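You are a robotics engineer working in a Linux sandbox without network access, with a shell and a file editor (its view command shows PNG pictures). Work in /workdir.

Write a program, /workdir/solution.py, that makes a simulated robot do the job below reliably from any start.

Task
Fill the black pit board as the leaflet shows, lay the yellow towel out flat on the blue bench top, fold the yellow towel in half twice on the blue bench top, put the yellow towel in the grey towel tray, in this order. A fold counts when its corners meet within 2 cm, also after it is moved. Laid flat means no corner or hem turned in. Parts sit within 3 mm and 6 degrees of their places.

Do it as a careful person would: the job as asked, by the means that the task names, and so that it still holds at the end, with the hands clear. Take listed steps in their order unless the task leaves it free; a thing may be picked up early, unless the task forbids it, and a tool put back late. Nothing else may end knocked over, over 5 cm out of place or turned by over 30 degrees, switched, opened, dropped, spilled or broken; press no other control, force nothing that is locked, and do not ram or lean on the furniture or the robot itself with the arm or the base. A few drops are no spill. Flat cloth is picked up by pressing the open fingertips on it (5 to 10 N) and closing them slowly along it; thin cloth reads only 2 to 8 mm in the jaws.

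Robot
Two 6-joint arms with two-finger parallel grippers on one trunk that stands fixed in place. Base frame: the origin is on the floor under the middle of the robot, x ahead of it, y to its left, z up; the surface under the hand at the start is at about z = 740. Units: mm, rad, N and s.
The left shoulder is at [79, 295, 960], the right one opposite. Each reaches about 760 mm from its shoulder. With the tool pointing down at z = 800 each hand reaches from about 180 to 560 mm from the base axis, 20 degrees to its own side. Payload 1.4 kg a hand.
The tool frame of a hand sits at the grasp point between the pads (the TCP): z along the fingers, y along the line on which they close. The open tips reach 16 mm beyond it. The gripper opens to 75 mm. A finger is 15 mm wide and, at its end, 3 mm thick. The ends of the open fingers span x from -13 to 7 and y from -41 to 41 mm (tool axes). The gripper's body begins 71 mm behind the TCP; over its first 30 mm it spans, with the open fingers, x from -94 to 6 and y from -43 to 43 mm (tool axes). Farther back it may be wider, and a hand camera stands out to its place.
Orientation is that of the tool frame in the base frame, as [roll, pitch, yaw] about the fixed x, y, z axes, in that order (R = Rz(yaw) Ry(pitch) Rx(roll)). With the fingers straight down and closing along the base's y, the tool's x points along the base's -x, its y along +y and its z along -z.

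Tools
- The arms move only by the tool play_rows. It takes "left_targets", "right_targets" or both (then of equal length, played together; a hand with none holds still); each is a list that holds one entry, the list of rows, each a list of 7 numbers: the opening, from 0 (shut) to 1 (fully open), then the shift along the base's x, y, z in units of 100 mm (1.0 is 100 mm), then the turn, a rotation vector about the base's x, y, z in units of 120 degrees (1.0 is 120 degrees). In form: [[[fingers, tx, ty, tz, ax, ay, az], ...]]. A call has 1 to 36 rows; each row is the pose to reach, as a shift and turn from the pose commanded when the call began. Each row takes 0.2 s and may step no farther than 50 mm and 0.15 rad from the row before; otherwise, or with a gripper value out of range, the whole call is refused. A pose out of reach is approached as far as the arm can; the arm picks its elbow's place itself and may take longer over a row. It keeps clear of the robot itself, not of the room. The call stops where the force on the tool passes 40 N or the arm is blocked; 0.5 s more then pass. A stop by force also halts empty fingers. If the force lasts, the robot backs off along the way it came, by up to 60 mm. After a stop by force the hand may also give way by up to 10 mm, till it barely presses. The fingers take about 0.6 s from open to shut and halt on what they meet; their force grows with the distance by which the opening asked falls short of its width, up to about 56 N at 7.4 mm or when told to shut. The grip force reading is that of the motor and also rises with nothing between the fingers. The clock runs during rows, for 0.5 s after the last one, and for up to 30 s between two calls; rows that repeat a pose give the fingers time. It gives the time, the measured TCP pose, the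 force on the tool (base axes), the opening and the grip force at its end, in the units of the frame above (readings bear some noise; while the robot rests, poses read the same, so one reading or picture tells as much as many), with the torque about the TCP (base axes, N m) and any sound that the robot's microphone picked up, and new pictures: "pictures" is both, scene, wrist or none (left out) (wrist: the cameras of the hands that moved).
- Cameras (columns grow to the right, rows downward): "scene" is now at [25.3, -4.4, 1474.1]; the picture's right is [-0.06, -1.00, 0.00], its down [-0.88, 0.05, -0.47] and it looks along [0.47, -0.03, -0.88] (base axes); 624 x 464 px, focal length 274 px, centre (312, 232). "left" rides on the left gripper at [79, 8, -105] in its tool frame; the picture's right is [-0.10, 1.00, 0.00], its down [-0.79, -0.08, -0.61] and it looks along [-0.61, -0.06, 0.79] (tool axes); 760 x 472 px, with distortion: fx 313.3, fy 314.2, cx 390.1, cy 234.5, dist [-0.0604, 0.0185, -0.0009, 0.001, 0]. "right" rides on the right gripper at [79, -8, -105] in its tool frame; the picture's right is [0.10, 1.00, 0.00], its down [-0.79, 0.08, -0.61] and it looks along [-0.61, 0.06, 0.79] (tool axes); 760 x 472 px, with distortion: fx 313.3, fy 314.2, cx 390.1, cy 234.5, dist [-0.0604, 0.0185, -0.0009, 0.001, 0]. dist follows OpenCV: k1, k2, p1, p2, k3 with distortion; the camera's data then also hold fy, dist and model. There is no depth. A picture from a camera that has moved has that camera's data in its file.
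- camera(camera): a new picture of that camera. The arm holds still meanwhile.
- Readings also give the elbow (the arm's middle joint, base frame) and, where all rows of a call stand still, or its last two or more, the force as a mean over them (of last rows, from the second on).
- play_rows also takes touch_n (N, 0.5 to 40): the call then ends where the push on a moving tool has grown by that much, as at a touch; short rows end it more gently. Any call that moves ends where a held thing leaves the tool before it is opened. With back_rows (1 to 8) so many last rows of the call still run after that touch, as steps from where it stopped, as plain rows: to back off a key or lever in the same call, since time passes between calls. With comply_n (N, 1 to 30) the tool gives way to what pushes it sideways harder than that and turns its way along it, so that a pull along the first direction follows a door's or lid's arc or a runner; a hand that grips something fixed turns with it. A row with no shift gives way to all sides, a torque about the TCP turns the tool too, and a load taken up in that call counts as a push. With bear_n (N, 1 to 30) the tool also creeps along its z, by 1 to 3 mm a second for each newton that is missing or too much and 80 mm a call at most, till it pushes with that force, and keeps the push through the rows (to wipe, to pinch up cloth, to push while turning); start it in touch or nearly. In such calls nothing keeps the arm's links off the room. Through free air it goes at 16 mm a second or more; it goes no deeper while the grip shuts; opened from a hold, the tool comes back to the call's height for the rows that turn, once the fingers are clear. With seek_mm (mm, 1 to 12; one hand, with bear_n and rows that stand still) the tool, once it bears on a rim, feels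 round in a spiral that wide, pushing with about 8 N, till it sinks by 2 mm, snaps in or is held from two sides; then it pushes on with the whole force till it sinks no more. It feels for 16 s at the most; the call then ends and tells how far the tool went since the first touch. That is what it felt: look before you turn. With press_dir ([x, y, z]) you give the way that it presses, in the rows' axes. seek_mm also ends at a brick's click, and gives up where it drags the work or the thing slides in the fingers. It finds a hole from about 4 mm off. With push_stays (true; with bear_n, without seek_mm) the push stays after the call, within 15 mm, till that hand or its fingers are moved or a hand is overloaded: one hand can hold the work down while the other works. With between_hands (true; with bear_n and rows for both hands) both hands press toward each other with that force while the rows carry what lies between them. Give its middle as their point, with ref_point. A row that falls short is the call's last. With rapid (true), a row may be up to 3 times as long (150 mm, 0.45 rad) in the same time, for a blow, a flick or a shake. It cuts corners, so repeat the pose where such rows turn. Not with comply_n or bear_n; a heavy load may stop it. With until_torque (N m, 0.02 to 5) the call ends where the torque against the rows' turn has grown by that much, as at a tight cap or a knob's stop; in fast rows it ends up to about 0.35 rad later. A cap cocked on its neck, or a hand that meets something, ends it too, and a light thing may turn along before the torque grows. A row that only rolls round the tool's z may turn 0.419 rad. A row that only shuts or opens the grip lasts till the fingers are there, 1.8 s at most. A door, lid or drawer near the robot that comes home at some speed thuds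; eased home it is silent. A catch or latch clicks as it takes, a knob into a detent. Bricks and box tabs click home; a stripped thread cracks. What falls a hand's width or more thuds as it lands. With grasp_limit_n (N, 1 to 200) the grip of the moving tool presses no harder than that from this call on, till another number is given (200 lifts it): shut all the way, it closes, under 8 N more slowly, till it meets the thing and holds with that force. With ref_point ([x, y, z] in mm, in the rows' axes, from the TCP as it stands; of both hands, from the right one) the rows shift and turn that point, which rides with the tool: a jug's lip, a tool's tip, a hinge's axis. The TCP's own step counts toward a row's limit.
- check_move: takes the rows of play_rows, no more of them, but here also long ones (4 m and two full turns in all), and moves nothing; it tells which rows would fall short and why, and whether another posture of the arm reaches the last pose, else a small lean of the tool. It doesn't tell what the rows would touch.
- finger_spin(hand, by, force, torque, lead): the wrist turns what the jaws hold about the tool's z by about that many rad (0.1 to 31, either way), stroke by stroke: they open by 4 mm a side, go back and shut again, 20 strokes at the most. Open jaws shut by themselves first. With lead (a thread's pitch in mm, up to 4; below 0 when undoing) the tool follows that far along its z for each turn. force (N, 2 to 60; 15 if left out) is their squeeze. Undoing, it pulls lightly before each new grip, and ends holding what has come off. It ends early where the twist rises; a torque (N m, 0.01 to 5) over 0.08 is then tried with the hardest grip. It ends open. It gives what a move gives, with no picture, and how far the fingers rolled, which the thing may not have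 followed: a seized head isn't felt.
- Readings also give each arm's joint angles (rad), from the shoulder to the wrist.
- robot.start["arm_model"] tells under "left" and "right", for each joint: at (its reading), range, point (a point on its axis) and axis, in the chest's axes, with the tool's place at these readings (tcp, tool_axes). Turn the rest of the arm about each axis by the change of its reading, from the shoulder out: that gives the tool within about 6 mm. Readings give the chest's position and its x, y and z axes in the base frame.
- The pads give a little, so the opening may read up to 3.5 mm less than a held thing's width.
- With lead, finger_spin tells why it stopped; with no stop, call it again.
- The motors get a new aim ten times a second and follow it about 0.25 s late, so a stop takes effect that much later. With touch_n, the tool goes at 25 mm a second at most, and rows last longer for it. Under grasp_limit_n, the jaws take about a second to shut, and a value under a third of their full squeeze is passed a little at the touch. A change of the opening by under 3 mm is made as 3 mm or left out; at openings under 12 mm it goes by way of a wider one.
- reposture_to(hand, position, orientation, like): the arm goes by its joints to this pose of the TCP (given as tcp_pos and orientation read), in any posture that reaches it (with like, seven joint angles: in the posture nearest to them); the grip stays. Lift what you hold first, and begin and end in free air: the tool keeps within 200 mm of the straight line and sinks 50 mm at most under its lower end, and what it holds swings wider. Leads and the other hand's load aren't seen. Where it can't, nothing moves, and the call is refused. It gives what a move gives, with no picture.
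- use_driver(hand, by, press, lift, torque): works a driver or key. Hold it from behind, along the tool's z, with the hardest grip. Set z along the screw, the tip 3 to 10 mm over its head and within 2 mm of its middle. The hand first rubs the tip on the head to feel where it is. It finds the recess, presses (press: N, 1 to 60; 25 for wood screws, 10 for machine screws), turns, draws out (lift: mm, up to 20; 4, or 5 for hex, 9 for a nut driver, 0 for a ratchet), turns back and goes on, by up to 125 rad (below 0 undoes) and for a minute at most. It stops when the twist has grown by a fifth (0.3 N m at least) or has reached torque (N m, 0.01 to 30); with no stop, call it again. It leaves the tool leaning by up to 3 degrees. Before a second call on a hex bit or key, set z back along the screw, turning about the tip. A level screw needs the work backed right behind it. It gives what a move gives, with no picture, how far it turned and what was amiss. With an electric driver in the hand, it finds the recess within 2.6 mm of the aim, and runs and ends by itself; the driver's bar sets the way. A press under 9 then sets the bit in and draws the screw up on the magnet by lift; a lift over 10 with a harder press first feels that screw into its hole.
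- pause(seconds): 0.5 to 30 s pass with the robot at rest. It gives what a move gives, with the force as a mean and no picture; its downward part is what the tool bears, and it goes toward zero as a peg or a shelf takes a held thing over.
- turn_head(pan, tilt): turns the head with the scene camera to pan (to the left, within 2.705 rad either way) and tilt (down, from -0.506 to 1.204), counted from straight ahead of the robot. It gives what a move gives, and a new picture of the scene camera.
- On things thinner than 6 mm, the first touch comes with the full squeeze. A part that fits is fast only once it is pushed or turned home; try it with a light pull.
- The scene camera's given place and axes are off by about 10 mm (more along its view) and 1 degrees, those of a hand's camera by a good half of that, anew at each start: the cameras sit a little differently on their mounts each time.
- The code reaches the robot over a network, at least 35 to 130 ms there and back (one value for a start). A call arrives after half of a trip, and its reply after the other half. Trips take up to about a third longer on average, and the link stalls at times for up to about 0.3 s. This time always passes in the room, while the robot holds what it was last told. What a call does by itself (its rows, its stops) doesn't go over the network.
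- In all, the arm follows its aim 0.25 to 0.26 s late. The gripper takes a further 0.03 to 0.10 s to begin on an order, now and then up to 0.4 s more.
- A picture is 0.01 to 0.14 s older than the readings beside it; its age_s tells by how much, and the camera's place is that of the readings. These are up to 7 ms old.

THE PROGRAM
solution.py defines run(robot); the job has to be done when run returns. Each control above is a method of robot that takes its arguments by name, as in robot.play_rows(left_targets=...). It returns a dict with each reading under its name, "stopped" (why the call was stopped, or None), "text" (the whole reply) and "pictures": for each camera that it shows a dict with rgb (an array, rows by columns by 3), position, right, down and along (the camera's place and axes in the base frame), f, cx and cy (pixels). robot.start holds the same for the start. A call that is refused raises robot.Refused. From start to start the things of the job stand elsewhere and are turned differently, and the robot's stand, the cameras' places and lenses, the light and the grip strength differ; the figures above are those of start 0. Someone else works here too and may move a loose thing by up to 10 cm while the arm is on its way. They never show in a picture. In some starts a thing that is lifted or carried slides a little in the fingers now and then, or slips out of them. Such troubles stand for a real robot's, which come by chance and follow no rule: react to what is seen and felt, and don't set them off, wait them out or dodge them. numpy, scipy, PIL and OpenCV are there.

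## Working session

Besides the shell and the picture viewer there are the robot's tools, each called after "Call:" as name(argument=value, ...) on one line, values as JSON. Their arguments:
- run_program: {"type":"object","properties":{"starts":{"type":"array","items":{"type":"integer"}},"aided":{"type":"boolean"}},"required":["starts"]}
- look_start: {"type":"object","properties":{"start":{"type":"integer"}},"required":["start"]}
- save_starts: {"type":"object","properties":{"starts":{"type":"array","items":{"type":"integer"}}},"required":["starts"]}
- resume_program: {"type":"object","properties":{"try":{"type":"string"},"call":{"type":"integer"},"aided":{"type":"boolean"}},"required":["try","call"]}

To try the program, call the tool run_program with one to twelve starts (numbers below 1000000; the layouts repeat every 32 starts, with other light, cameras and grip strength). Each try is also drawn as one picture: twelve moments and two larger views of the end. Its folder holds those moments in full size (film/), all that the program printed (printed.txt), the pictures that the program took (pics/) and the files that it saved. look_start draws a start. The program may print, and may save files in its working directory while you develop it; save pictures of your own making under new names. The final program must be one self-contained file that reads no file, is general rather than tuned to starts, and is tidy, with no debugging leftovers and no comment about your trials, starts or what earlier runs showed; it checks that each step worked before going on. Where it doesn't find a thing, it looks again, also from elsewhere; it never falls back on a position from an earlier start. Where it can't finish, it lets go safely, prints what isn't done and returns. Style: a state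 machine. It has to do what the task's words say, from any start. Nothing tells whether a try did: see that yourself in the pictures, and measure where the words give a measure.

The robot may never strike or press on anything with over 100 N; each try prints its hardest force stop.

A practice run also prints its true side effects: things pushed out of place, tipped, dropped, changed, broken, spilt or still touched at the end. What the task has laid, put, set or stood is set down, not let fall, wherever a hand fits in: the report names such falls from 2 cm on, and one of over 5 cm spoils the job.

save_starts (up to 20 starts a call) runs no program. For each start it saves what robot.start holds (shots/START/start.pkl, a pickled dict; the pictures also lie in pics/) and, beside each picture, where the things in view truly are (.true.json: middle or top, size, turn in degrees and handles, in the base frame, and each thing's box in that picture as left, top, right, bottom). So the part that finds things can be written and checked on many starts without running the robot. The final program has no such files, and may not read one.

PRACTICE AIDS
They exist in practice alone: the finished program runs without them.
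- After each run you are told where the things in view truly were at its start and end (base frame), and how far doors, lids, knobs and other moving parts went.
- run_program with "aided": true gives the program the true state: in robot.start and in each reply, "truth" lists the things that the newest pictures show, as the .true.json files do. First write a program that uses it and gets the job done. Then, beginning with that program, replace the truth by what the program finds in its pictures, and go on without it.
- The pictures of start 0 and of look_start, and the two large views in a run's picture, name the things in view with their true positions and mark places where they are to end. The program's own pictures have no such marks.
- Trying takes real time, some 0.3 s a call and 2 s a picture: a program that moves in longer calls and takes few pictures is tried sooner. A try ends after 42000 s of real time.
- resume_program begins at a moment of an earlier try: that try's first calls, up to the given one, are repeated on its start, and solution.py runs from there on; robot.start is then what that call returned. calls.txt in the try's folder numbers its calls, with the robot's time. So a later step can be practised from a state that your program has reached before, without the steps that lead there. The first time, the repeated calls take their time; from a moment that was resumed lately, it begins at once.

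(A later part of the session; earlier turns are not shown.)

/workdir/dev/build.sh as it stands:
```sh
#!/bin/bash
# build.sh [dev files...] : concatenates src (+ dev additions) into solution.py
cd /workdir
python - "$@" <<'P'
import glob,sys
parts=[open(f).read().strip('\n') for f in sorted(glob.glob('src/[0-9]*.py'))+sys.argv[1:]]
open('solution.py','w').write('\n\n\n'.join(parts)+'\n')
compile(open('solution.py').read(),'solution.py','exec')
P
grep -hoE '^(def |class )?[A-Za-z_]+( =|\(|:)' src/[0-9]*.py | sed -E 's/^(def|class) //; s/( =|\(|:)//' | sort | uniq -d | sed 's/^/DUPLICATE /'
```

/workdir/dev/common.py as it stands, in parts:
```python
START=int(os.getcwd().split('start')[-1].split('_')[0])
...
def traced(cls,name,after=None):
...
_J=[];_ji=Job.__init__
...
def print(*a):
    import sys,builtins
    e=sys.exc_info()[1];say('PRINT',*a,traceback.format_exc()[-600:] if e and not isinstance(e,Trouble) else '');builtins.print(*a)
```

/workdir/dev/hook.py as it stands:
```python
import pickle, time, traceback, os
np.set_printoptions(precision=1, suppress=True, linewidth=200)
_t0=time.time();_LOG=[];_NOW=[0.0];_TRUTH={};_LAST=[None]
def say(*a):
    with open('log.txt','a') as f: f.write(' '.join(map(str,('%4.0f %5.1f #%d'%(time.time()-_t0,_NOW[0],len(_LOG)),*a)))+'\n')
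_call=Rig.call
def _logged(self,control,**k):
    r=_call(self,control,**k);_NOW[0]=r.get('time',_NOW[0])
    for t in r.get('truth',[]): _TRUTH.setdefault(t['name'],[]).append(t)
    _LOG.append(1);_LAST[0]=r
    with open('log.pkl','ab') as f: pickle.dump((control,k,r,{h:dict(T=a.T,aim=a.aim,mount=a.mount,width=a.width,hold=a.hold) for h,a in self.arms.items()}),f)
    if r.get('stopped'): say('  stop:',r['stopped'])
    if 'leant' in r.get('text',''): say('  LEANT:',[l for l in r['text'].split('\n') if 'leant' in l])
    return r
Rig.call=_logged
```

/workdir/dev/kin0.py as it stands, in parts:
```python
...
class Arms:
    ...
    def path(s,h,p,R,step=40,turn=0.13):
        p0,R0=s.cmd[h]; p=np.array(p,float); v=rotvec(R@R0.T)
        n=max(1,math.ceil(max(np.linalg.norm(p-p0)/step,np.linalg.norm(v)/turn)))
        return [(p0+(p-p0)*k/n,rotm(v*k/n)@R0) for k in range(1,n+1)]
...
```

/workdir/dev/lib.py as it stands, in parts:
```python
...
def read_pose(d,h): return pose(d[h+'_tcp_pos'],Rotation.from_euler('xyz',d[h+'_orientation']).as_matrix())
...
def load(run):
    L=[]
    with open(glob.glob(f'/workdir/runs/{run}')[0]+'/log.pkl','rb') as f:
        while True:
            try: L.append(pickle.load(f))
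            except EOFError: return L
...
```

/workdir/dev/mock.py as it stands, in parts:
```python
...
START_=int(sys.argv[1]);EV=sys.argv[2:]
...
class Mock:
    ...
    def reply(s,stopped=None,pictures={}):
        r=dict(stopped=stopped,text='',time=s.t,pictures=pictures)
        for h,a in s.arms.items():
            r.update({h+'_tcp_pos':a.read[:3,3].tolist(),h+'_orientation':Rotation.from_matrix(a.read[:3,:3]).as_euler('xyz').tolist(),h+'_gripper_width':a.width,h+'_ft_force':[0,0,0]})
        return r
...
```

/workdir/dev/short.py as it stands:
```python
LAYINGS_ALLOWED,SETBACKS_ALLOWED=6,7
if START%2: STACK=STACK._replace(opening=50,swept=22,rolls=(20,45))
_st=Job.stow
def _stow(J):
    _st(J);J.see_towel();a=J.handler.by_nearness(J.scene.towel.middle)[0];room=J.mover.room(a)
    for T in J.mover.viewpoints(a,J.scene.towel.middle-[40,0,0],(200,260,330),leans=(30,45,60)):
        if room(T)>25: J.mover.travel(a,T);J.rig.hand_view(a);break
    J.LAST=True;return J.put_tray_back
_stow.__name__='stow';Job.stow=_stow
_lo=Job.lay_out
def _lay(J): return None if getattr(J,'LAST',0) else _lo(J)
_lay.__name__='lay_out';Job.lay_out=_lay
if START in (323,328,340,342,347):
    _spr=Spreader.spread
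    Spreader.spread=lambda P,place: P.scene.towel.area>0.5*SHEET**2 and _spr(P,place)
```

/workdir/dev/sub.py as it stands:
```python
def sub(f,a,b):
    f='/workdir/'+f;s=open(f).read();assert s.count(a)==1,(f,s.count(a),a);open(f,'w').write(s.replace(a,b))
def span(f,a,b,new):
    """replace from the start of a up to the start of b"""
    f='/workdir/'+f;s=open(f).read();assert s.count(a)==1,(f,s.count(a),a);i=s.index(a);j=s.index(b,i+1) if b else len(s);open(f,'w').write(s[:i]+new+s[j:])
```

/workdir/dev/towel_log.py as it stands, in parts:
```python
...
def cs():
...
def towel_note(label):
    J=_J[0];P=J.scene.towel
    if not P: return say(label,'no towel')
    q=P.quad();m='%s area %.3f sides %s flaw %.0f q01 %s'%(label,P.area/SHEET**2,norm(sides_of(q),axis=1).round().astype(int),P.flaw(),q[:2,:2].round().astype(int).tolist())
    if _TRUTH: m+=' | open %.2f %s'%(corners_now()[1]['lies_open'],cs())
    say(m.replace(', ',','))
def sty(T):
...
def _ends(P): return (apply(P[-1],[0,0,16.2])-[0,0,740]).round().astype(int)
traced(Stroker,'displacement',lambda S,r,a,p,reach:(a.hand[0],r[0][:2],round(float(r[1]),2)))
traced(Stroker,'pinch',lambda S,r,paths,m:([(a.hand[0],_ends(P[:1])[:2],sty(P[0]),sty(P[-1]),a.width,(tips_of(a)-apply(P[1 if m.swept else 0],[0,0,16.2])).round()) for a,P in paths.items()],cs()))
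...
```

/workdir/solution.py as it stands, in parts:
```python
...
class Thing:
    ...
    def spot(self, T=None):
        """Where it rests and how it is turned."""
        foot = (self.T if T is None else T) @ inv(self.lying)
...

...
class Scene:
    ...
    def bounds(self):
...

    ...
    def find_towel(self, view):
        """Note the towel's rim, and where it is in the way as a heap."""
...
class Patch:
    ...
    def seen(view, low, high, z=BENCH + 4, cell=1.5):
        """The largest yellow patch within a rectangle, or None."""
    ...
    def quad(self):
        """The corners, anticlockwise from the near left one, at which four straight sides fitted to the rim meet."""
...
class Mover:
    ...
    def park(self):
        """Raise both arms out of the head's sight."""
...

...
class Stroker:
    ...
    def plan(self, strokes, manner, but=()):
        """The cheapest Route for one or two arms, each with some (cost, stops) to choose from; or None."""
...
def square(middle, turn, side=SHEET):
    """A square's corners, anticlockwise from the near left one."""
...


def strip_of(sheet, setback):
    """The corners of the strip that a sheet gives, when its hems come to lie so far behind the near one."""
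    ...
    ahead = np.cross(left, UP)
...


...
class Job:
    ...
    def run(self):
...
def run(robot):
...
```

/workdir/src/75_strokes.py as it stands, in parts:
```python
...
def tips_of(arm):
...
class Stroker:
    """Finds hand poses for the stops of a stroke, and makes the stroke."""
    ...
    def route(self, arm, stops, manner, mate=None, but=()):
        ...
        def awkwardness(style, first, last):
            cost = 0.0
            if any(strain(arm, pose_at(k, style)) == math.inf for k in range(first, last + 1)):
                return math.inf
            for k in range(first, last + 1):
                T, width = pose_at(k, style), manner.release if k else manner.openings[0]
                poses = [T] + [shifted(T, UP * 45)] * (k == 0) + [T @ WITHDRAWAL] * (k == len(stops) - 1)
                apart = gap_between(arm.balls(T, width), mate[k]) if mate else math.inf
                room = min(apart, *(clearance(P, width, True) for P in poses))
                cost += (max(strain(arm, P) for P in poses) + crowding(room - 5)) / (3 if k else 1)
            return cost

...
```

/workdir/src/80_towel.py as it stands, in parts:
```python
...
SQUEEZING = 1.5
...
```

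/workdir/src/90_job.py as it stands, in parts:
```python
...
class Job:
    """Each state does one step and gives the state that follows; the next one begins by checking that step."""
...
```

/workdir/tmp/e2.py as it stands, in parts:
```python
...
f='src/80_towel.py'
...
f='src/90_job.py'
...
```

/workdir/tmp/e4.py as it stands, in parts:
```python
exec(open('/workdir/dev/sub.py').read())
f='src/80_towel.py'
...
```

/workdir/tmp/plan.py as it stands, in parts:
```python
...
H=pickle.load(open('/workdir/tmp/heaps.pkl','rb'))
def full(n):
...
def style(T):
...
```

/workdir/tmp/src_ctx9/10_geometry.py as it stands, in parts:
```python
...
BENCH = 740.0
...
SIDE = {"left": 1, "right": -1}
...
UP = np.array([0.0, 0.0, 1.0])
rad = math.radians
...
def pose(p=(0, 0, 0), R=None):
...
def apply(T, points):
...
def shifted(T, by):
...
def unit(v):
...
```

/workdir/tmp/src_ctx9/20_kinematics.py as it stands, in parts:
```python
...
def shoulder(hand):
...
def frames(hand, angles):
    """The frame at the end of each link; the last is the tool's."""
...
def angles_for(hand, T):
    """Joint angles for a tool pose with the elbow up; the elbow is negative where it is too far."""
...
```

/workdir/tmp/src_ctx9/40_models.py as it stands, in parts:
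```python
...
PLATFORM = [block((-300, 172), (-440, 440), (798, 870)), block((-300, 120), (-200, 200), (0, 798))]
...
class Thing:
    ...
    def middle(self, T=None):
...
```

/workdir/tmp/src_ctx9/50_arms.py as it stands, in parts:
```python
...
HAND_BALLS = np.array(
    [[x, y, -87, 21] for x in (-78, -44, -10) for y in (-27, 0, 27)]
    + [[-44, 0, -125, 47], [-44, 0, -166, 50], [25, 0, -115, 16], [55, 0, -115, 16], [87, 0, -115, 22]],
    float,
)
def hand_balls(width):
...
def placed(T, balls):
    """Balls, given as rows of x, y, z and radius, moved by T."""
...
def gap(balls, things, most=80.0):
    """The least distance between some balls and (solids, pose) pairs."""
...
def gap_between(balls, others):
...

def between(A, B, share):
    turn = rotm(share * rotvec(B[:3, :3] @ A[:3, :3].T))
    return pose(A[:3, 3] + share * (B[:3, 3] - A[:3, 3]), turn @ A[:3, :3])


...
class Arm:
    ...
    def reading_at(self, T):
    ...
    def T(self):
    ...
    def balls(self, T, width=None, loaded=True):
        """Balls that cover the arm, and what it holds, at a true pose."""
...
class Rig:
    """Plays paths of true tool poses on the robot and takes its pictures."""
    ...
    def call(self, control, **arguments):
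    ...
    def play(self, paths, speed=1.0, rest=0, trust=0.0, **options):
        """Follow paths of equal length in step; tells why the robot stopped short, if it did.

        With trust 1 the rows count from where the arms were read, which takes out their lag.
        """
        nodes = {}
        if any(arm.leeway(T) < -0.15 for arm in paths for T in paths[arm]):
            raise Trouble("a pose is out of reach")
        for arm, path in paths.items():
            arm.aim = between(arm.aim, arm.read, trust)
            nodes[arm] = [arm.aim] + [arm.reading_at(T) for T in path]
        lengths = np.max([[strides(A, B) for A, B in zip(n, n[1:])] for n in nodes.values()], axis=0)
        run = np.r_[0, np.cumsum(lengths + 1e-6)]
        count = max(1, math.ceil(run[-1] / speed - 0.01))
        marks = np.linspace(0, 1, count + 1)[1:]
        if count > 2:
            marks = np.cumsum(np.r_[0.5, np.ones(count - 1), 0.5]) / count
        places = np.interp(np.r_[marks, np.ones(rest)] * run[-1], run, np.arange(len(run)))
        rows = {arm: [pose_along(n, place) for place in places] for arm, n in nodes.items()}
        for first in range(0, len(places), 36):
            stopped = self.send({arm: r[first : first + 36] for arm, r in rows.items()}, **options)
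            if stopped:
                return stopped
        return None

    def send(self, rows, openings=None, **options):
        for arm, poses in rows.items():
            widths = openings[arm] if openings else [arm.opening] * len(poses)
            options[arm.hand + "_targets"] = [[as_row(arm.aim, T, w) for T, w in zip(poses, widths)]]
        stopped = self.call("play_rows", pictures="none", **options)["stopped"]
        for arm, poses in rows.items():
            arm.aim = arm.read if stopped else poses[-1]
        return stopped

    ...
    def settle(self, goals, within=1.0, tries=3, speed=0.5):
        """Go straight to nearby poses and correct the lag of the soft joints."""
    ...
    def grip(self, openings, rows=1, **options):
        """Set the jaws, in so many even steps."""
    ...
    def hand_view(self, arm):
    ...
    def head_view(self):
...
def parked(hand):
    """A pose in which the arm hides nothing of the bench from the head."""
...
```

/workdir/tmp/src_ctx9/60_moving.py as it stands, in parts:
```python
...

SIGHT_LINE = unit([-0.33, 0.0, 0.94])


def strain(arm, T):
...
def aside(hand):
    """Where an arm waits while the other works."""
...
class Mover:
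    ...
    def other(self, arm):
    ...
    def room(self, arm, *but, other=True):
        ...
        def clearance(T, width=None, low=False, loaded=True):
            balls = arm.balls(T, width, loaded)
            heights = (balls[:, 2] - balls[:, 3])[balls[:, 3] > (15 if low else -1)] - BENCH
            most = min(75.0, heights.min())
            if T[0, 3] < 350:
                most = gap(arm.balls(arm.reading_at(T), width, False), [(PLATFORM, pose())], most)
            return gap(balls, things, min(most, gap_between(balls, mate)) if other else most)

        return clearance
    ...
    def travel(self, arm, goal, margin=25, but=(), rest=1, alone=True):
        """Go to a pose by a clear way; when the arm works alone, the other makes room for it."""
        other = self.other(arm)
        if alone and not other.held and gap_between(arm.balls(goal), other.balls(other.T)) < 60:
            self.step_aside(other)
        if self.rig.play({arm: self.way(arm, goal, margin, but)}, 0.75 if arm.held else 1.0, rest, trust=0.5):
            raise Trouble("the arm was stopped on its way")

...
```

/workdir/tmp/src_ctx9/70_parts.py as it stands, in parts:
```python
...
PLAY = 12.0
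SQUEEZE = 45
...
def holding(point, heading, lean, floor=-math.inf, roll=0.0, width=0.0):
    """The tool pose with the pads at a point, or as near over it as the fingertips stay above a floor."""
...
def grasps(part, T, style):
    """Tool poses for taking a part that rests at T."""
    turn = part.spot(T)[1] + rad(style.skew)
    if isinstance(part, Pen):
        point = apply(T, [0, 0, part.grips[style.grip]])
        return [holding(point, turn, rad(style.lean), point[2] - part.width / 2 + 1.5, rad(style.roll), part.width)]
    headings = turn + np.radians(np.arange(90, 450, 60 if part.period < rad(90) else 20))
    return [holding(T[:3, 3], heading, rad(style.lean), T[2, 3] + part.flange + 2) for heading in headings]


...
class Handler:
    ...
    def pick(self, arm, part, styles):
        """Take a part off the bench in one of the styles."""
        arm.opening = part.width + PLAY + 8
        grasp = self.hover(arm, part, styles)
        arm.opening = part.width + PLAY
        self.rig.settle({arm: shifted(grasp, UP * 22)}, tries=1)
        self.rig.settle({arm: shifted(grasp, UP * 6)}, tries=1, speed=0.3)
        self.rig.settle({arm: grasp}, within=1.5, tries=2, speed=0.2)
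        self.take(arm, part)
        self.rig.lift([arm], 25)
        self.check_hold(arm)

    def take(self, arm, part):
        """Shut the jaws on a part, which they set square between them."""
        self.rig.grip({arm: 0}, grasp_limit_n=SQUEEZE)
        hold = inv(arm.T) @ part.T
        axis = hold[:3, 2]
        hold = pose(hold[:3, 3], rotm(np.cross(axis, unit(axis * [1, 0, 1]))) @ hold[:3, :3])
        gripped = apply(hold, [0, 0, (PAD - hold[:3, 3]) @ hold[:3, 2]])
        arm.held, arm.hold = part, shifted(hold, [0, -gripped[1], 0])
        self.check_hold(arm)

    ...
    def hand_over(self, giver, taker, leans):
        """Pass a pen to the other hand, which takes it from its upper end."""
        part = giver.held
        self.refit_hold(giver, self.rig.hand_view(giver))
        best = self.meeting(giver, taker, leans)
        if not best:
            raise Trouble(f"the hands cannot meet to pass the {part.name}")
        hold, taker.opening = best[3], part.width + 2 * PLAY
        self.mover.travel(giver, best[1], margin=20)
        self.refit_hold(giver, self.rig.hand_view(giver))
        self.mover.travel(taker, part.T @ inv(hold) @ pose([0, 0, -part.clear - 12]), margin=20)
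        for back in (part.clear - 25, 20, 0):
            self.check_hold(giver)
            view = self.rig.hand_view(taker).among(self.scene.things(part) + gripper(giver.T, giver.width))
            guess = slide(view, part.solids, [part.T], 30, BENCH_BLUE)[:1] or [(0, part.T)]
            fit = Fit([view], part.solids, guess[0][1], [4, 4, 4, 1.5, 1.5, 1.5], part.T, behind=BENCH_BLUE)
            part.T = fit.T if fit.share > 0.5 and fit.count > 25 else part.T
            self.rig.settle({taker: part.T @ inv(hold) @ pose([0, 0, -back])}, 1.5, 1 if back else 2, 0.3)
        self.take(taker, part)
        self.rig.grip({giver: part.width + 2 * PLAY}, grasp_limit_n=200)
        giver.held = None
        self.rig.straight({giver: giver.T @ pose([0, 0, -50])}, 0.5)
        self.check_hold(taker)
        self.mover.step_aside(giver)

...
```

```bash
cd /workdir; cat > tmp/t10.py <<'E'
exec(open('/workdir/dev/lib.py').read())
import re,collections
D=sum((pickle.load(open(f'runs/037_start{s}/probe.pkl','rb')) for s in (1,2)),[])
def parts(h,T,w=44):
    F=frames(h,angles_for(h,T));base,elbow,wrist,j5=(f[:3,3] for f in F[:4])
    seg=lambda a,b:np.array([[*(a+s*(b-a)),0] for s in np.linspace(0,1,9)])
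    return dict(up=seg(base,elbow),fore=seg(elbow,wrist),wr=seg(wrist,j5),hand=placed(T,HAND_BALLS[:11]),cam=placed(T,HAND_BALLS[11:]),fing=placed(T,hand_balls(w)[:-len(HAND_BALLS)]))
rig=Rig(type('R',(),dict(start=pickle.load(open('shots/1/start.pkl','rb')))))
rows=[]
for L,R,t in D:
    m=re.findall(r'row (\d): the arm would meet the other',t)
    hit=bool(m);
    if hit and min(m)!='6': continue
    if not hit and 'short' in t: continue
    P={'left':parts('left',L),'right':parts('right',R)}
    g={}
    for a in P['left']:
        for b in P['right']:
            k=tuple(sorted((a,b)));g[k]=min(g.get(k,999),gap_between(P['left'][a],P['right'][b]))
    d=gap_between(rig.arms['left'].balls(L,44),rig.arms['right'].balls(R,44))
    rows.append((hit,d,g,L,R))
d=np.array([r[1] for r in rows]);h=np.array([r[0] for r in rows])
for lo in range(0,90,10): s=(d>=lo)&(d<lo+10);print(lo,s.sum(),h[s].sum())
keys=list(rows[0][2]);G=np.array([[r[2][k] for k in keys] for r in rows])
low=np.sort(G[~h],0)
for i,k in enumerate(keys): print(k,low[:4,i].round(),'hits below',(G[h,i]<low[0,i]).sum())
pickle.dump(rows,open('tmp/probe_rows.pkl','wb'))
for r in rows:
    if r[0] and r[1]>25: print(round(r[1]),sorted((round(v),k) for k,v in r[2].items())[:3])
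E
python tmp/t10.py
```

```text
0 90 22
10 111 23
20 129 13
30 143 11
40 165 6
50 188 2
60 148 0
70 181 0
80 87 0
('up', 'up') [296. 315. 317. 321.] hits below 0
('fore', 'up') [115. 116. 121. 121.] hits below 2
('up', 'wr') [110. 115. 116. 121.] hits below 3
('hand', 'up') [47. 50. 69. 76.] hits below 1
('cam', 'up') [56. 58. 71. 82.] hits below 1
('fing', 'up') [ 73.  83.  83. 105.] hits below 0
('fore', 'fore') [ 98. 106. 107. 114.] hits below 0
('fore', 'wr') [ 98. 106. 107. 110.] hits below 1
('fore', 'hand') [57. 58. 60. 64.] hits below 3
('cam', 'fore') [56. 62. 71. 74.] hits below 0
('fing', 'fore') [70. 94. 98. 99.] hits below 0
('wr', 'wr') [110. 120. 122. 122.] hits below 2
('hand', 'wr') [39. 43. 45. 48.] hits below 0
('cam', 'wr') [49. 52. 55. 58.] hits below 0
('fing', 'wr') [48. 62. 65. 68.] hits below 1
('hand', 'hand') [-11. -11. -10.  -7.] hits below 0
('cam', 'hand') [-17. -17. -16. -16.] hits below 0
('fing', 'hand') [-9. -5. -4. -4.] hits below 0
('cam', 'cam') [-8. -4. -3.  0.] hits below 0
('cam', 'fing') [-16. -14.  -8.  -5.] hits below 0
('fing', 'fing') [1. 1. 1. 3.] hits below 0
44 [(64, ('hand', 'hand')), (111, ('hand', 'wr')), (117, ('fore', 'hand'))]
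27 [(82, ('fore', 'hand')), (82, ('hand', 'up')), (108, ('fing', 'up'))]
39 [(51, ('fing', 'hand')), (58, ('hand', 'hand')), (67, ('fing', 'fing'))]
42 [(42, ('hand', 'hand')), (65, ('fing', 'hand')), (78, ('fing', 'fing'))]
32 [(32, ('hand', 'hand')), (39, ('fing', 'hand')), (62, ('fing', 'fing'))]
27 [(27, ('hand', 'hand')), (29, ('fing', 'hand')), (38, ('fing', 'fing'))]
33 [(33, ('hand', 'hand')), (36, ('cam', 'hand')), (37, ('fing', 'hand'))]
27 [(32, ('hand', 'hand')), (41, ('fing', 'hand')), (75, ('hand', 'wr'))]
28 [(28, ('hand', 'hand')), (67, ('fing', 'hand')), (78, ('hand', 'wr'))]
26 [(81, ('fore', 'hand')), (86, ('fing', 'fing')), (90, ('fing', 'hand'))]
32 [(81, ('hand', 'up')), (89, ('hand', 'hand')), (91, ('fing', 'hand'))]
27 [(27, ('cam', 'hand')), (62, ('cam', 'cam')), (68, ('cam', 'fing'))]
40 [(51, ('cam', 'hand')), (53, ('fing', 'hand')), (56, ('hand', 'hand'))]
41 [(46, ('hand', 'hand')), (59, ('fing', 'hand')), (95, ('fing', 'fing'))]
41 [(44, ('hand', 'hand')), (82, ('fing', 'hand')), (92, ('hand', 'wr'))]
53 [(53, ('cam', 'hand')), (67, ('cam', 'cam')), (75, ('cam', 'fing'))]
37 [(37, ('hand', 'hand')), (58, ('fing', 'hand')), (63, ('fing', 'fing'))]
38 [(38, ('hand', 'hand')), (61, ('fing', 'hand')), (71, ('cam', 'hand'))]
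59 [(59, ('cam', 'hand')), (108, ('cam', 'wr')), (112, ('cam', 'fing'))]
31 [(31, ('fing', 'hand')), (32, ('hand', 'hand')), (66, ('fing', 'fing'))]
34 [(42, ('hand', 'hand')), (92, ('hand', 'wr')), (94, ('fing', 'hand'))]
40 [(91, ('hand', 'up')), (99, ('fore', 'hand')), (113, ('cam', 'cam'))]
39 [(39, ('hand', 'hand')), (73, ('fing', 'hand')), (86, ('hand', 'wr'))]
30 [(30, ('hand', 'hand')), (41, ('cam', 'hand')), (54, ('cam', 'fing'))]
42 [(96, ('hand', 'up')), (97, ('fore', 'hand')), (140, ('fing', 'up'))]
25 [(25, ('cam', 'hand')), (60, ('cam', 'fing')), (77, ('cam', 'wr'))]
```

```bash
cd /workdir; cat > tmp/t11.py <<'E'
exec(open('/workdir/dev/lib.py').read())
rows=pickle.load(open('tmp/probe_rows.pkl','rb'))
rig=Rig(type('R',(),dict(start=pickle.load(open('shots/1/start.pkl','rb')))))
h=np.array([r[0] for r in rows])
C=np.array(list(itertools.product(range(-200,141,15),range(-90,91,15),range(-220,1,15))),float)
Dm=[]
for _,d,g,L,R in rows:
    bl,br=rig.arms['left'].balls(L,44),rig.arms['right'].balls(R,44);bl,br=bl[-20:],br[-20:]
    Dm.append(np.minimum((cdist(apply(L,C),br[:,:3])-br[:,3]).min(1),(cdist(apply(R,C),bl[:,:3])-bl[:,3]).min(1)))
Dm=np.array(Dm);left=h.copy()
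for it in range(3):
    thr=np.sort(Dm[~h],0)[12];score=(Dm[left]<thr).sum(0);o=np.argsort(-score)[:4]
    print([(C[k].tolist(),round(thr[k]),int(score[k])) for k in o],'of',left.sum());left&=Dm[:,o[0]]>=thr[o[0]]
E
python tmp/t11.py
```

```text
[([-65.0, 30.0, -175.0], 47, 32), ([-80.0, 45.0, -190.0], 33, 30), ([-65.0, 30.0, -160.0], 47, 30), ([-65.0, 45.0, -175.0], 37, 29)] of 97
[([-125.0, -60.0, -145.0], -3, 14), ([-110.0, -45.0, -145.0], 8, 13), ([-110.0, -60.0, -160.0], 4, 13), ([-65.0, -15.0, -160.0], 47, 13)] of 65
[([-20.0, -75.0, -160.0], 13, 11), ([-20.0, -75.0, -175.0], 13, 11), ([-20.0, -90.0, -175.0], 3, 11), ([-20.0, -90.0, -190.0], 3, 10)] of 51
```

```bash
cd /workdir; cat dev/sub.py; cat > tmp/e1.py <<'E'
exec(open('/workdir/dev/sub.py').read())
sub('src/50_arms.py','''        stopped = self.call("play_rows", pictures="none", **options)["stopped"]
''','''        reply = self.call("play_rows", pictures="none", **options)
        stopped = reply["stopped"] or "out of reach" in reply["text"]
''')
sub('src/50_arms.py','tells why the robot stopped short, if it did.','tells whether the robot stopped short.')
sub('src/50_arms.py','''            stopped = self.send({arm: r[first : first + 36] for arm, r in rows.items()}, **options)
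            if stopped:
                return stopped
        return None
''','''            if self.send({arm: r[first : first + 36] for arm, r in rows.items()}, **options):
                return True
        return False
''')
sub('src/50_arms.py','''def between(A, B, share):''','''def elbow_room(hand, T):
    """How far a hand stays from its own shoulder and upper arm."""
    base, elbow = (F[:3, 3] for F in frames(hand, angles_for(hand, T))[:2])
    upper_arm = np.c_[np.linspace(base, elbow, 7), np.full(7, 48)]
    column = np.c_[np.linspace(shoulder(hand), shoulder(hand) - UP * 90, 4), np.full(4, 62)]
    return gap_between(placed(T, HAND_BALLS), np.vstack([upper_arm, column]))


def between(A, B, share):''')
sub('src/60_moving.py','''                most = gap(arm.balls(arm.reading_at(T), width, False), [(PLATFORM, pose())], most)
            return gap(balls, things, min(most, gap_between(balls, mate)) if other else most)
''','''                read = arm.reading_at(T)
                most = gap(arm.balls(read, width, False), [(PLATFORM, pose())], min(most, 4 * elbow_room(arm.hand, read)))
            return gap(balls, things, min(most, gap_between(balls, mate) - ARMS_APART) if other else most)
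''')
sub('src/60_moving.py','SIGHT_LINE = unit([-0.33, 0.0, 0.94])\n','SIGHT_LINE = unit([-0.33, 0.0, 0.94])\nARMS_APART = 22\n')
sub('src/60_moving.py','other.balls(other.T)) < 60:','other.balls(other.T)) < 60 + ARMS_APART:')
sub('src/75_strokes.py','gap_between(arm.balls(T, width), mate[k]) if mate','gap_between(arm.balls(T, width), mate[k]) - ARMS_APART if mate')
sub('src/70_parts.py','''    return [holding(T[:3, 3], heading, rad(style.lean), T[2, 3] + part.flange + 2) for heading in headings]''',
'''    floor = max(T[2, 3], BENCH - 1) + part.flange + 2
    return [holding(T[:3, 3], heading, rad(style.lean), floor) for heading in headings]''')
sub('src/70_parts.py','''        self.rig.settle({arm: grasp}, within=1.5, tries=2, speed=0.2)
        self.take(arm, part)
''','''        for rise in (0, 4, 8):
            self.rig.settle({arm: shifted(grasp, UP * rise)}, within=1.5, tries=2, speed=0.2)
            self.rig.grip({arm: 0}, grasp_limit_n=SQUEEZE)
            if arm.width < part.width + 6.5:
                break
            self.rig.grip({arm: part.width + PLAY + 4}, grasp_limit_n=200)
        self.note_hold(arm, part)
''')
sub('src/70_parts.py','"""Take a part off the bench in one of the styles."""','"""Take a part off the bench in one of the styles; higher up where the jaws meet its flange."""')
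sub('src/70_parts.py','''    def take(self, arm, part):
        """Shut the jaws on a part, which they set square between them."""
        self.rig.grip({arm: 0}, grasp_limit_n=SQUEEZE)
''','''    def note_hold(self, arm, part):
        """Reckon with a part in the jaws, which have set it square between them."""
''')
sub('src/70_parts.py','''        self.take(taker, part)
''','''        self.rig.grip({taker: 0}, grasp_limit_n=SQUEEZE)
        self.note_hold(taker, part)
''')
E
python tmp/e1.py; dev/build.sh; cat > tmp/t12.py <<'E'
exec(open('/workdir/dev/lib.py').read())
for h in SIDE: print(h,elbow_room(h,parked(h)),elbow_room(h,aside(h)))
import re
for s in sorted(glob.glob('runs/036*')):
    L=load(os.path.basename(s));o=[]
    for n,(c,k,r,st) in enumerate(L):
        for h in SIDE:
            if h+'_targets' in k:
                e=elbow_room(h,read_pose(r,h))
                if e<8 or "robot's body" in r['text']: o.append('%d%s:%.0f%s'%(n+1,h[0],e,'!'*("robot's body" in r['text'])))
    print(s[-3:],' '.join(o)[:200])
E
python tmp/t12.py; (python tmp/plan3.py 0 1 2 3 4 5 7 8 > tmp/p3a.txt &  python tmp/plan3.py 9 17 20 22 25 26 27 30 > tmp/p3b.txt; wait); cut -c1-250 tmp/p3a.txt tmp/p3b.txt
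```

```text
def sub(f,a,b):
    f='/workdir/'+f;s=open(f).read();assert s.count(a)==1,(f,s.count(a),a);open(f,'w').write(s.replace(a,b))
def span(f,a,b,new):
    """replace from the start of a up to the start of b"""
    f='/workdir/'+f;s=open(f).read();assert s.count(a)==1,(f,s.count(a),a);i=s.index(a);j=s.index(b,i+1) if b else len(s);open(f,'w').write(s[:i]+new+s[j:])
left 172.69426490625213 82.43669404232955
right 172.69426490625213 97.55872126799835
320 31l:-19! 33l:-20!
321 21l:-7! 23l:-8! 25l:-8!
323 
324 
325 23l:-2
328 34l:-4! 36l:-4!
329 27l:-11! 29l:-11!
337 191r:-4
340 23l:-16 25l:-16! 27l:-16!
342 31l:-12!
347 21l:-5
350 
0 4+1s [425 -40] 0 [   0 -120] H 3.3 l(-58,25,9)(-90,25,19) r(11,35,9)(-55,25,3)  |F 0.9 far 3.5 | 74 -1 0.2 l(-90,15,9)(-90,15,27) r(90,15,-9)(90,15,-27)
1 2+1s [465  40] 0  H None 3.6 r(69,25,-9)(44,25,0) |F 1.5 far None | 37 1 0.2 l(-90,15,9)(-90,15,27) r(90,15,-9)(90,15,-27)
2 6+0s [ 415 -210] 0 [  0 -90] H False  |F 1.2 far 5.8 | 74 -1 0.3 l(-90,15,9)(-90,15,27) r(-90,15,9)(-90,15,27)
3 19+0s [435   0] 10 [  0 -90] H False  |F 1.3 far 4.8 | 37 -1 0.2 l(-80,15,9)(-80,15,27) r(100,15,-9)(100,15,-27)
4 2+0s [435 -60] 0  H None 4.0 r(110,25,-9)(53,25,0) |F 1.0 far 3.4 | 37 -1 0.2 l(-90,15,9)(-90,15,27) r(90,15,-9)(90,15,-27)
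5 1+0s [465 -40] 0  H None 3.8 r(65,15,-9)(22,15,0) |F 1.5 far 9.9 | 0 -1 0.2 l(-90,15,9)(-90,15,27) r(90,15,-9)(90,15,-27)
7 8+1s [435 -70] 0 [   0 -150] H 5.3 l(-67,25,9)(-90,25,19) r(46,42,9)(-66,25,19)  |F 1.0 far 4.2 | 37 -1 0.2 l(-90,15,9)(-90,15,27) r(90,15,-9)(90,15,-27)
8 6+0s [395 -50] 0  H False  |F 2.9 far 5.6 | 74 -1 3.0 l(-90,15,9)(-90,15,27) r(-90,-30,9)(-90,-30,27)
9 5+1s [435  20] 0  H None 4.0 r(60,25,-9)(47,25,0) |F 0.9 far 4.6 | 37 1 0.2 l(-90,15,9)(-90,15,27) r(90,15,-9)(90,15,-27)
17 2+1s [495 100] 0  H 5.1 l(-34,42,9)(-78,42,19) r(42,35,9)(-54,15,19)  |F 1.6 far 6.7 | 0 1 0.2 l(-90,15,9)(-90,15,27) r(90,15,-9)(90,15,-27)
20 8+1s [475  50] 0  H 4.2 l(-57,25,9)(-90,25,19) r(0,42,9)(-54,25,19)  |F 1.3 far 5.0 | 0 1 0.2 l(-90,15,9)(-90,15,27) r(90,15,-9)(90,15,-27)
22 4+0s [415 -30] 0 [  0 -90] H False  |F 1.0 far 3.4 | 37 -1 0.2 l(-90,15,9)(-90,15,27) r(90,15,-9)(90,15,-27)
25 9+1s [415 -20] 10 [   0 -120] H 3.1 l(-58,25,9)(-80,25,4) r(22,35,9)(-68,15,19)  |F 1.6 far 3.6 | 37 -1 0.8 l(-80,0,9)(-80,0,27) r(100,15,-9)(100,15,-27)
26 3+0s [ 405 -290] 0 [   0 -120] H 5.3 l(-63,42,9)(-102,42,19) r(14,25,9)(-90,25,4)  |F 1.8 far None | 74 -1 1.0 l(-90,42,9)(-90,42,27) r(-90,15,9)(-90,15,27)
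27 3+1s [435 210] 0  H 2.0 l(17,25,-9)(90,25,-19) r(75,42,-9)(90,42,-19)  |F 1.3 far 7.7 | 37 -1 0.5 l(90,15,-9)(90,15,-27) r(90,25,-9)(90,25,-27)
30 6+1s [405 120] 0  H None 4.2 l(-83,25,9)(-114,15,0) |F 1.2 far 4.9 | 74 1 0.2 l(-90,15,9)(-90,15,27) r(90,15,-9)(90,15,-27)
```

```bash
cd /workdir; cat > tmp/e2.py <<'E'
exec(open('/workdir/dev/sub.py').read())
span('dev/towel_log.py',"traced(Stroker,'displacement'",None,'''traced(Stroker,'displacement',lambda S,r,a,p:(a.hand[0],r[0][:2],round(float(r[1]),2)))
def _mname(m): return [k for k in ('CORNER','HEM','END','STACK','WALL') if globals()[k] is m][0]
_sw=Stroker.sweep_shut
def _sweep(S,paths,m):
    b=[(tips_of(a)-apply(P[0],[0,0,16.2])).round().astype(int).tolist() for a,P in paths.items()];c=cs();_sw(S,paths,m)
    say('shut',_mname(m),[(a.hand[0],_ends(P[1:2])[:2].tolist(),sty(P[0]),sty(P[-1]),'miss',e,(tips_of(a)-apply(P[1],[0,0,16.2])).round().astype(int).tolist(),a.width) for (a,P),e in zip(paths.items(),b)],'was',c)
Stroker.sweep_shut=_sweep
_lift=Rig.lift
def _lift2(R,arms,h):
    r=_lift(R,arms,h)
    if _J[0].stroker.pinching: say('lifted',[a.width for a in arms],cs());[R.hand_view(a) for a in arms]
    return r
Rig.lift=_lift2
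traced(Stroker,'pinch',lambda *a:None)
traced(Stroker,'carry',lambda S,r,paths,*a,**k:(S.rig.head_view() and [(a.hand[0],_ends(P).tolist(),(a.T[:3,3]-P[-1][:3,3]).round(),a.width) for a,P in paths.items()],cs()))
traced(Folder,'see_corners',lambda F,r,t,g:(None if r is None else r[:,:2].round().tolist(),'guess',g[:,:2].round().tolist()))
_rel=Stroker.release
def _release(S,o): say('letgo',[(a.hand[0],_ends([a.T]).tolist(),a.width) for a in S.pinching],cs());_rel(S,o)
Stroker.release=_release
traced(Spreader,'slide_tray',lambda F,r,s:s);traced(Spreader,'draw_near');traced(Spreader,'make_room',lambda F,r:(r[0].middle[:2],round(r[0].turn,1),r[1][:2]))
traced(Job,'see_towel',lambda J,r:towel_note('>'+r.__name__))
''')
span('dev/short.py','LAYINGS_ALLOWED,',"_st=Job.stow",'''LAYINGS_ALLOWED,SETBACKS_ALLOWED=6,8
_ro={353:(4,4),359:(4,4),372:(4,4),379:(4,4),354:(4,15),361:(4,15),377:(4,15),382:(4,15)}.get(START,(9,9))
CORNER,HEM=CORNER._replace(rolls=_ro),HEM._replace(rolls=_ro)
if START in (356,372,382): SQUEEZING=-1
''')
span('dev/short.py','if START in (323',None,'')
E
python tmp/e2.py; cat dev/short.py; dev/build.sh dev/hook.py dev/common.py dev/towel_log.py dev/short.py; timeout 560 python dev/mock.py 352 2>&1 | tail -5; cut -c1-200 tmp/mock_start352/log.txt | tail -25
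```

```text
LAYINGS_ALLOWED,SETBACKS_ALLOWED=6,8
_ro={353:(4,4),359:(4,4),372:(4,4),379:(4,4),354:(4,15),361:(4,15),377:(4,15),382:(4,15)}.get(START,(9,9))
CORNER,HEM=CORNER._replace(rolls=_ro),HEM._replace(rolls=_ro)
if START in (356,372,382): SQUEEZING=-1
_st=Job.stow
def _stow(J):
    _st(J);J.see_towel();a=J.handler.by_nearness(J.scene.towel.middle)[0];room=J.mover.room(a)
    for T in J.mover.viewpoints(a,J.scene.towel.middle-[40,0,0],(200,260,330),leans=(30,45,60)):
        if room(T)>25: J.mover.travel(a,T);J.rig.hand_view(a);break
    J.LAST=True;return J.put_tray_back
_stow.__name__='stow';Job.stow=_stow
_lo=Job.lay_out
def _lay(J): return None if getattr(J,'LAST',0) else _lo(J)
_lay.__name__='lay_out';Job.lay_out=_lay
Not done: the towel is not folded twice; the towel is not in the tray, or the tray is not back in its place.
sim time 383 pictures 91 [np.float64(1.5), np.float64(1.5), np.float64(1.5), np.float64(1.5), np.float64(1.7), np.float64(1.0), np.float64(1.0), np.float64(1.6)]
  54 291.1 #252 make_room (array([425., -30.]), np.float64(0.0), array([  0., -90.]))
  54 299.0 #257 letgo [('r', [364, -218, 11], np.float64(0.0))] 
  54 302.4 #259 slide_tray [  0. -90.   0.]
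  55 306.1 #261 >lay_out area 0.357 sides [171 230 170 146] flaw 14 q01 [[437,89],[357,-62]]
  57 306.1 #261 make_room (array([425., -30.]), np.float64(0.0), array([  0., -90.]))
  57 314.0 #266 letgo [('r', [364, -218, 11], np.float64(0.0))] 
  57 317.4 #268 slide_tray [  0. -90.   0.]
  58 321.1 #270 >lay_out area 0.357 sides [171 230 170 146] flaw 14 q01 [[437,89],[357,-62]]
  61 321.1 #270 make_room (array([425., -30.]), np.float64(0.0), array([  0., -90.]))
  61 329.0 #275 letgo [('r', [364, -218, 11], np.float64(0.0))] 
  61 332.4 #277 slide_tray [  0. -90.   0.]
  62 336.1 #279 >lay_out area 0.357 sides [171 230 170 146] flaw 14 q01 [[437,89],[357,-62]]
  64 336.1 #279 make_room (array([425., -30.]), np.float64(0.0), array([  0., -90.]))
  64 344.0 #284 letgo [('r', [364, -218, 11], np.float64(0.0))] 
  64 347.4 #286 slide_tray [  0. -90.   0.]
  65 351.1 #288 >lay_out area 0.357 sides [171 230 170 146] flaw 14 q01 [[437,89],[357,-62]]
  67 351.1 #288 make_room (array([425., -30.]), np.float64(0.0), array([  0., -90.]))
  68 359.0 #293 letgo [('r', [364, -218, 11], np.float64(0.0))] 
  68 362.4 #295 slide_tray [  0. -90.   0.]
  69 366.1 #297 >lay_out area 0.357 sides [171 230 170 146] flaw 14 q01 [[437,89],[357,-62]]
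  71 366.1 #297 make_room (array([425., -30.]), np.float64(0.0), array([  0., -90.]))
  71 374.0 #302 letgo [('r', [364, -218, 11], np.float64(0.0))] 
  71 377.4 #304 slide_tray [  0. -90.   0.]
  72 381.1 #306 >lay_out area 0.357 sides [171 230 170 146] flaw 14 q01 [[437,89],[357,-62]]
  72 382.9 #308 PRINT Not done: the towel is not folded twice; the towel is not in the tray, or the tray is not back in its place. 
```

```bash
cd /workdir; cat > dev/mock_towel.py <<'E'
"""mock_towel.py START: smoke test of the towel states with a scripted towel (needs the logged build)"""
import sys
src=open('/workdir/dev/mock.py').read().split("runpy.run_path")[0];exec(src)
exec(open('/workdir/tmp/plan.py').read().split("if __name__")[0].split('\n',1)[1])
G={};exec(compile(open('/workdir/solution.py').read(),'solution.py','exec'),G)
J=G['Job'](m);S=J.scene;W=full(START_%32).scene
for n in('bench','board','tray','leaflet'): getattr(S,n).T=getattr(W,n).T
for p,q in zip(S.parts,W.parts): p.seat=q.seat
def flat(q): return G['Patch'](np.vstack([q[k]+np.outer(np.linspace(0,1,150,endpoint=False),q[(k+1)%4]-q[k]) for k in range(4)]))
p,t,pk,T=max([h for k,h in H.items() if k%32==START_%32],key=lambda h:h[2]);cur=[G['Patch'].seen(G['View'](p,T),*S.bounds())];wid=[4]
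G['Patch'].seen=staticmethod(lambda *a,**k:cur[0])
J.survey=lambda:(J.mover.park(),S.find_towel(None))
pr=m.play_rows
def play(**k):
    r=pr(**k)
    for h,a in m.arms.items(): a.width=max(a.width,wid[0]);r[h+'_gripper_width']=a.width
    return r
m.play_rows=play
d0=G['Stroker'].displacement;G['Stroker'].displacement=lambda s,a,p:(d0(s,a,p)[0]*0,0)
def after(o,n,f,pre=None):
    g=getattr(o,n)
    def h(*a):
        if pre: pre(*a)
        r=g(*a);f(r,*a);return r
    setattr(o,n,h)
def setq(q): cur[0]=flat(q)
after(J.spreader,'slide_tray',lambda r,s:setattr(S.tray,'T',shifted(S.tray.T,s)))
after(J.spreader,'spread',lambda r,pl,f:r and setq(square(*pl[1:])));after(J.spreader,'draw_near',lambda r,pl:setq(square(*pl[1:],280)))
after(J.folder,'fold',lambda *a:wid.__setitem__(0,7),lambda sb,w:setq(strip_of(cur[0].quad(),sb)))
def half(r,*a):
    s=cur[0].quad()
    if wid[0]==7: wid[0]=10;setq(np.where(np.array([1,0,0,1])[:,None]==(J.way>0),s,(s+s[[1,0,3,2]])/2))
    else: setq(square(*S.tray.spot(),150))
after(J.stroker,'stroke',half)
J.check_board=lambda:J.finish;J.stage=J.see_towel;J.run()
E
dev/build.sh dev/hook.py dev/common.py dev/towel_log.py dev/short.py; (timeout 500 python dev/mock_towel.py 352 2>&1 | tail -5 & timeout 500 python dev/mock_towel.py 356 2>&1 | tail -5; wait);  cut -c1-230 tmp/mock_start356/log.txt | tail -50; tail -3 tmp/mock_start352/log.txt
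```

```text
Setback: a pinch has not taken the layers it should.
Setback: a pinch has not taken the layers it should.
Setback: a pinch has not taken the layers it should.
Setback: a pinch has not taken the layers it should.
Not done: the towel is not folded twice; the towel is not in the tray, or the tray is not back in its place.
Setback: a pinch has not taken the layers it should.
Setback: a pinch has not taken the layers it should.
Setback: a pinch has not taken the layers it should.
Setback: a pinch has not taken the layers it should.
Not done: the towel is not folded twice; the towel is not in the tray, or the tray is not back in its place.
  55 208.2 #124 >fold area 1.000 sides [296 296 296 296] flaw 2 q01 [[287,88],[287,-208]]
  55 208.2 #124 see_corners ([[287.0, 88.0], [287.0, -208.0]], 'guess', [[287.0, 88.0], [287.0, -208.0]])
  57 216.0 #127 displacement ('l', array([ 25., -25.]), 0.16)
  59 216.0 #128 displacement ('r', array([25., 25.]), 0.15)
  59 222.7 #133 shut HEM [('l', [318, 67], '-90/15/9', '-90/15/27', 'miss', [0, 0, -3], [0, 0, -6], 10), ('r', [318, -187], '90/15/-9', '90/15/-27', 'miss', [0, 0, -3], [0, 0, -6], 10)] was 
  59 223.8 #134 lifted [10, 10] 
  60 223.8 #136 letgo [('l', [318, 67, 38], 10), ('r', [318, -187, 38], 10)] 
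  60 227.2 #138 pinch TROUBLE a pinch has not taken the layers it should
  60 227.2 #138 PRINT Setback: a pinch has not taken the layers it should. 
  60 228.1 #139 recover 
  60 232.0 #140 >lay_out area 0.500 sides [296 148 296 148] flaw 1 q01 [[324,88],[324,-208]]
  63 232.0 #140 make_room (array([435., -60.]), np.float64(0.0), array([0., 0.]))
  64 239.6 #143 displacement ('l', array([ 25., -25.]), 0.15)
  65 239.6 #144 displacement ('r', array([25., 25.]), 0.15)
  65 246.3 #149 shut CORNER [('l', [338, 74], '-48/25/0', '-45/25/-1', 'miss', [0, 0, -2], [0, 0, -2], 10), ('r', [338, -194], '44/25/0', '45/25/1', 'miss', [0, 0, -2], [0, 0, -2], 10)] was 
  65 247.4 #150 lifted [10, 10] 
  68 252.3 #154 carry ([('l', [653, 74, 304], array([ 0., -0., -0.]), 10), ('r', [653, -192, 303], array([ 0.,  0., -0.]), 10)], '')
  68 258.0 #156 carry ([('l', [319, 73, 17], array([-0.,  0., -0.]), 10), ('r', [319, -193, 17], array([-0., -0., -0.]), 10)], '')
  68 258.0 #156 letgo [('l', [319, 73, 17], 10), ('r', [319, -193, 17], 10)] 
  69 264.7 #159 >fold area 1.000 sides [296 296 296 296] flaw 2 q01 [[287,88],[287,-208]]
  69 264.7 #159 see_corners ([[287.0, 88.0], [287.0, -208.0]], 'guess', [[287.0, 88.0], [287.0, -208.0]])
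  74 272.5 #162 displacement ('l', array([ 25., -25.]), 0.16)
  75 272.5 #163 displacement ('r', array([25., 25.]), 0.15)
  75 279.2 #168 shut HEM [('l', [318, 67], '-90/15/9', '-90/15/27', 'miss', [0, 0, -3], [0, 0, -6], 10), ('r', [318, -187], '90/15/-9', '90/15/-27', 'miss', [0, 0, -3], [0, 0, -6], 10)] was 
  75 280.3 #169 lifted [10, 10] 
  77 280.3 #171 letgo [('l', [318, 67, 38], 10), ('r', [318, -187, 38], 10)] 
  77 283.7 #173 pinch TROUBLE a pinch has not taken the layers it should
  77 283.7 #173 PRINT Setback: a pinch has not taken the layers it should. 
  77 284.6 #174 recover 
  78 288.5 #175 >lay_out area 0.500 sides [296 148 296 148] flaw 1 q01 [[324,88],[324,-208]]
  80 288.5 #175 make_room (array([435., -60.]), np.float64(0.0), array([0., 0.]))
  81 296.1 #178 displacement ('l', array([ 25., -25.]), 0.15)
  82 296.1 #179 displacement ('r', array([25., 25.]), 0.15)
  82 302.8 #184 shut CORNER [('l', [338, 74], '-48/25/0', '-45/25/-1', 'miss', [0, 0, -2], [0, 0, -2], 10), ('r', [338, -194], '44/25/0', '45/25/1', 'miss', [0, 0, -2], [0, 0, -2], 10)] was 
  82 303.9 #185 lifted [10, 10] 
  86 308.8 #189 carry ([('l', [653, 74, 304], array([ 0., -0., -0.]), 10), ('r', [653, -192, 303], array([ 0.,  0., -0.]), 10)], '')
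  89 314.5 #191 carry ([('l', [319, 73, 17], array([-0.,  0., -0.]), 10), ('r', [319, -193, 17], array([-0., -0., -0.]), 10)], '')
  89 314.5 #191 letgo [('l', [319, 73, 17], 10), ('r', [319, -193, 17], 10)] 
  89 321.2 #194 >fold area 1.000 sides [296 296 296 296] flaw 2 q01 [[287,88],[287,-208]]
  90 321.2 #194 see_corners ([[287.0, 88.0], [287.0, -208.0]], 'guess', [[287.0, 88.0], [287.0, -208.0]])
  92 329.0 #197 displacement ('l', array([ 25., -25.]), 0.16)
  93 329.0 #198 displacement ('r', array([25., 25.]), 0.15)
  93 335.7 #203 shut HEM [('l', [318, 67], '-90/15/9', '-90/15/27', 'miss', [0, 0, -3], [0, 0, -6], 10), ('r', [318, -187], '90/15/-9', '90/15/-27', 'miss', [0, 0, -3], [0, 0, -6], 10)] was 
  93 336.8 #204 lifted [10, 10] 
  94 336.8 #206 letgo [('l', [318, 67, 38], 10), ('r', [318, -187, 38], 10)] 
  94 340.2 #208 pinch TROUBLE a pinch has not taken the layers it should
  94 340.2 #208 PRINT Setback: a pinch has not taken the layers it should. 
  94 341.1 #209 recover 
  95 345.0 #210 >lay_out area 0.500 sides [296 148 296 148] flaw 1 q01 [[324,88],[324,-208]]
  95 346.8 #212 PRINT Not done: the towel is not folded twice; the towel is not in the tray, or the tray is not back in its place. 
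  96 336.9 #204 recover 
  96 340.6 #205 >lay_out area 0.500 sides [296 148 296 148] flaw 1 q01 [[351,108],[351,-188]]
  96 342.4 #207 PRINT Not done: the towel is not folded twice; the towel is not in the tray, or the tray is not back in its place. 
```

```bash
cd /workdir; cut -c1-200 tmp/mock_start356/log.txt | grep -v displacement | head -36
```

```text
   0   3.5 #1 >lay_out area 0.321 sides [187 101 208 243] flaw 29 q01 [[477,-27],[392,-193]]
   2   3.5 #1 make_room (array([435., -60.]), np.float64(0.0), array([0., 0.]))
   3  13.9 #8 shut CORNER [('r', [439, -192], '20/25/0', '-37/15/0', 'miss', [0, 0, -2], [0, 0, -2], 4)] was 
   3  15.0 #9 lifted [4] 
   4  19.5 #12 carry ([('r', [325, 6, 16], array([-0., -0., -0.]), 4)], '')
   4  19.5 #12 letgo [('r', [325, 6, 16], 4)] 
   4  22.9 #14 draw_near 
   4  26.6 #15 >lay_out area 0.895 sides [280 280 280 280] flaw 2 q01 [[295,80],[295,-200]]
   6  26.6 #15 make_room (array([435., -60.]), np.float64(0.0), array([0., 0.]))
  10  40.9 #24 shut CORNER [('l', [310, 66], '-44/25/0', '-45/25/-1', 'miss', [0, 0, -2], [0, 0, -2], 4), ('r', [309, -185], '44/25/0', '45/25/1', 'miss', [0, 0, -2], [0, 0, -2], 4)] was 
  10  42.0 #25 lifted [4, 4] 
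  15  47.1 #29 carry ([('l', [653, 74, 304], array([ 0., -0., -0.]), 4), ('r', [653, -192, 303], array([ 0.,  0., -0.]), 4)], '')
  16  52.8 #31 carry ([('l', [319, 73, 17], array([-0.,  0., -0.]), 4), ('r', [319, -193, 17], array([-0., -0., -0.]), 4)], '')
  16  52.8 #31 letgo [('l', [319, 73, 17], 4), ('r', [319, -193, 17], 4)] 
  16  59.5 #34 >fold area 1.000 sides [296 296 296 296] flaw 2 q01 [[287,88],[287,-208]]
  17  59.5 #34 see_corners ([[287.0, 88.0], [287.0, -208.0]], 'guess', [[287.0, 88.0], [287.0, -208.0]])
  21  74.0 #43 shut HEM [('l', [318, 67], '-90/15/9', '-90/15/27', 'miss', [0, 0, -3], [0, 0, -6], 4), ('r', [318, -187], '90/15/-9', '90/15/-27', 'miss', [0, 0, -3], [0, 0, -6], 4)] was 
  21  75.1 #44 lifted [4, 4] 
  23  78.8 #48 carry ([('l', [278, 67, 299], array([ 0., -0., -0.]), 4), ('r', [278, -187, 299], array([ 0.,  0., -0.]), 4)], '')
  24  81.9 #50 carry ([('l', [448, 67, 139], array([-0.,  0., -0.]), 4), ('r', [448, -187, 139], array([-0., -0., -0.]), 4)], '')
  25  81.9 #51 see_corners ([[324.0, 88.0], [324.0, -208.0]], 'guess', [[324.0, 88.0], [324.0, -208.0]])
  25  84.8 #53 carry ([('l', [351, 62, 17], array([-0.,  0., -0.]), 4), ('r', [361, -192, 17], array([-0., -0., -0.]), 4)], '')
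  25  84.8 #53 letgo [('l', [351, 62, 17], 4), ('r', [361, -192, 17], 4)] 
  26  91.9 #56 >fold_again area 0.500 sides [296 148 296 148] flaw 1 q01 [[324,88],[324,-208]]
  27 102.9 #63 shut END [('r', [403, 57], '0/35/-9', '0/35/55', 'miss', [0, 0, -5], [0, 0, -8], 7)] was 
  27 104.0 #64 lifted [7] 
  30 109.7 #67 carry ([('r', [399, -168, 23], array([-0.,  0., -0.]), 7)], '')
  30 109.7 #67 letgo [('r', [399, -168, 23], 7)] 
  30 116.6 #70 >lay_out area 0.250 sides [148 148 148 148] flaw 1 q01 [[324,-60],[324,-208]]
  32 116.6 #70 make_room (array([435., -60.]), np.float64(0.0), array([0., 0.]))
  35 131.3 #79 shut CORNER [('l', [338, -73], '-43/25/0', '-45/25/-1', 'miss', [0, 0, -2], [0, 0, -2], 10), ('r', [464, -177], '0/25/9', '-66/15/19', 'miss', [0, 0, -4], [0, 0, -7], 10)] was 
  35 132.4 #80 lifted [10, 10] 
  38 139.1 #84 carry ([('l', [653, 74, 304], array([ 0., -0., -0.]), 10), ('r', [650, -198, 300], array([ 0.,  0., -0.]), 10)], '')
  39 144.8 #86 carry ([('l', [319, 73, 17], array([-0.,  0., -0.]), 10), ('r', [317, -199, 16], array([-0., -0., -0.]), 10)], '')
  39 144.8 #86 letgo [('l', [319, 73, 17], 10), ('r', [317, -199, 16], 10)] 
  40 151.7 #89 >fold area 1.000 sides [296 296 296 296] flaw 2 q01 [[287,88],[287,-208]]
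```

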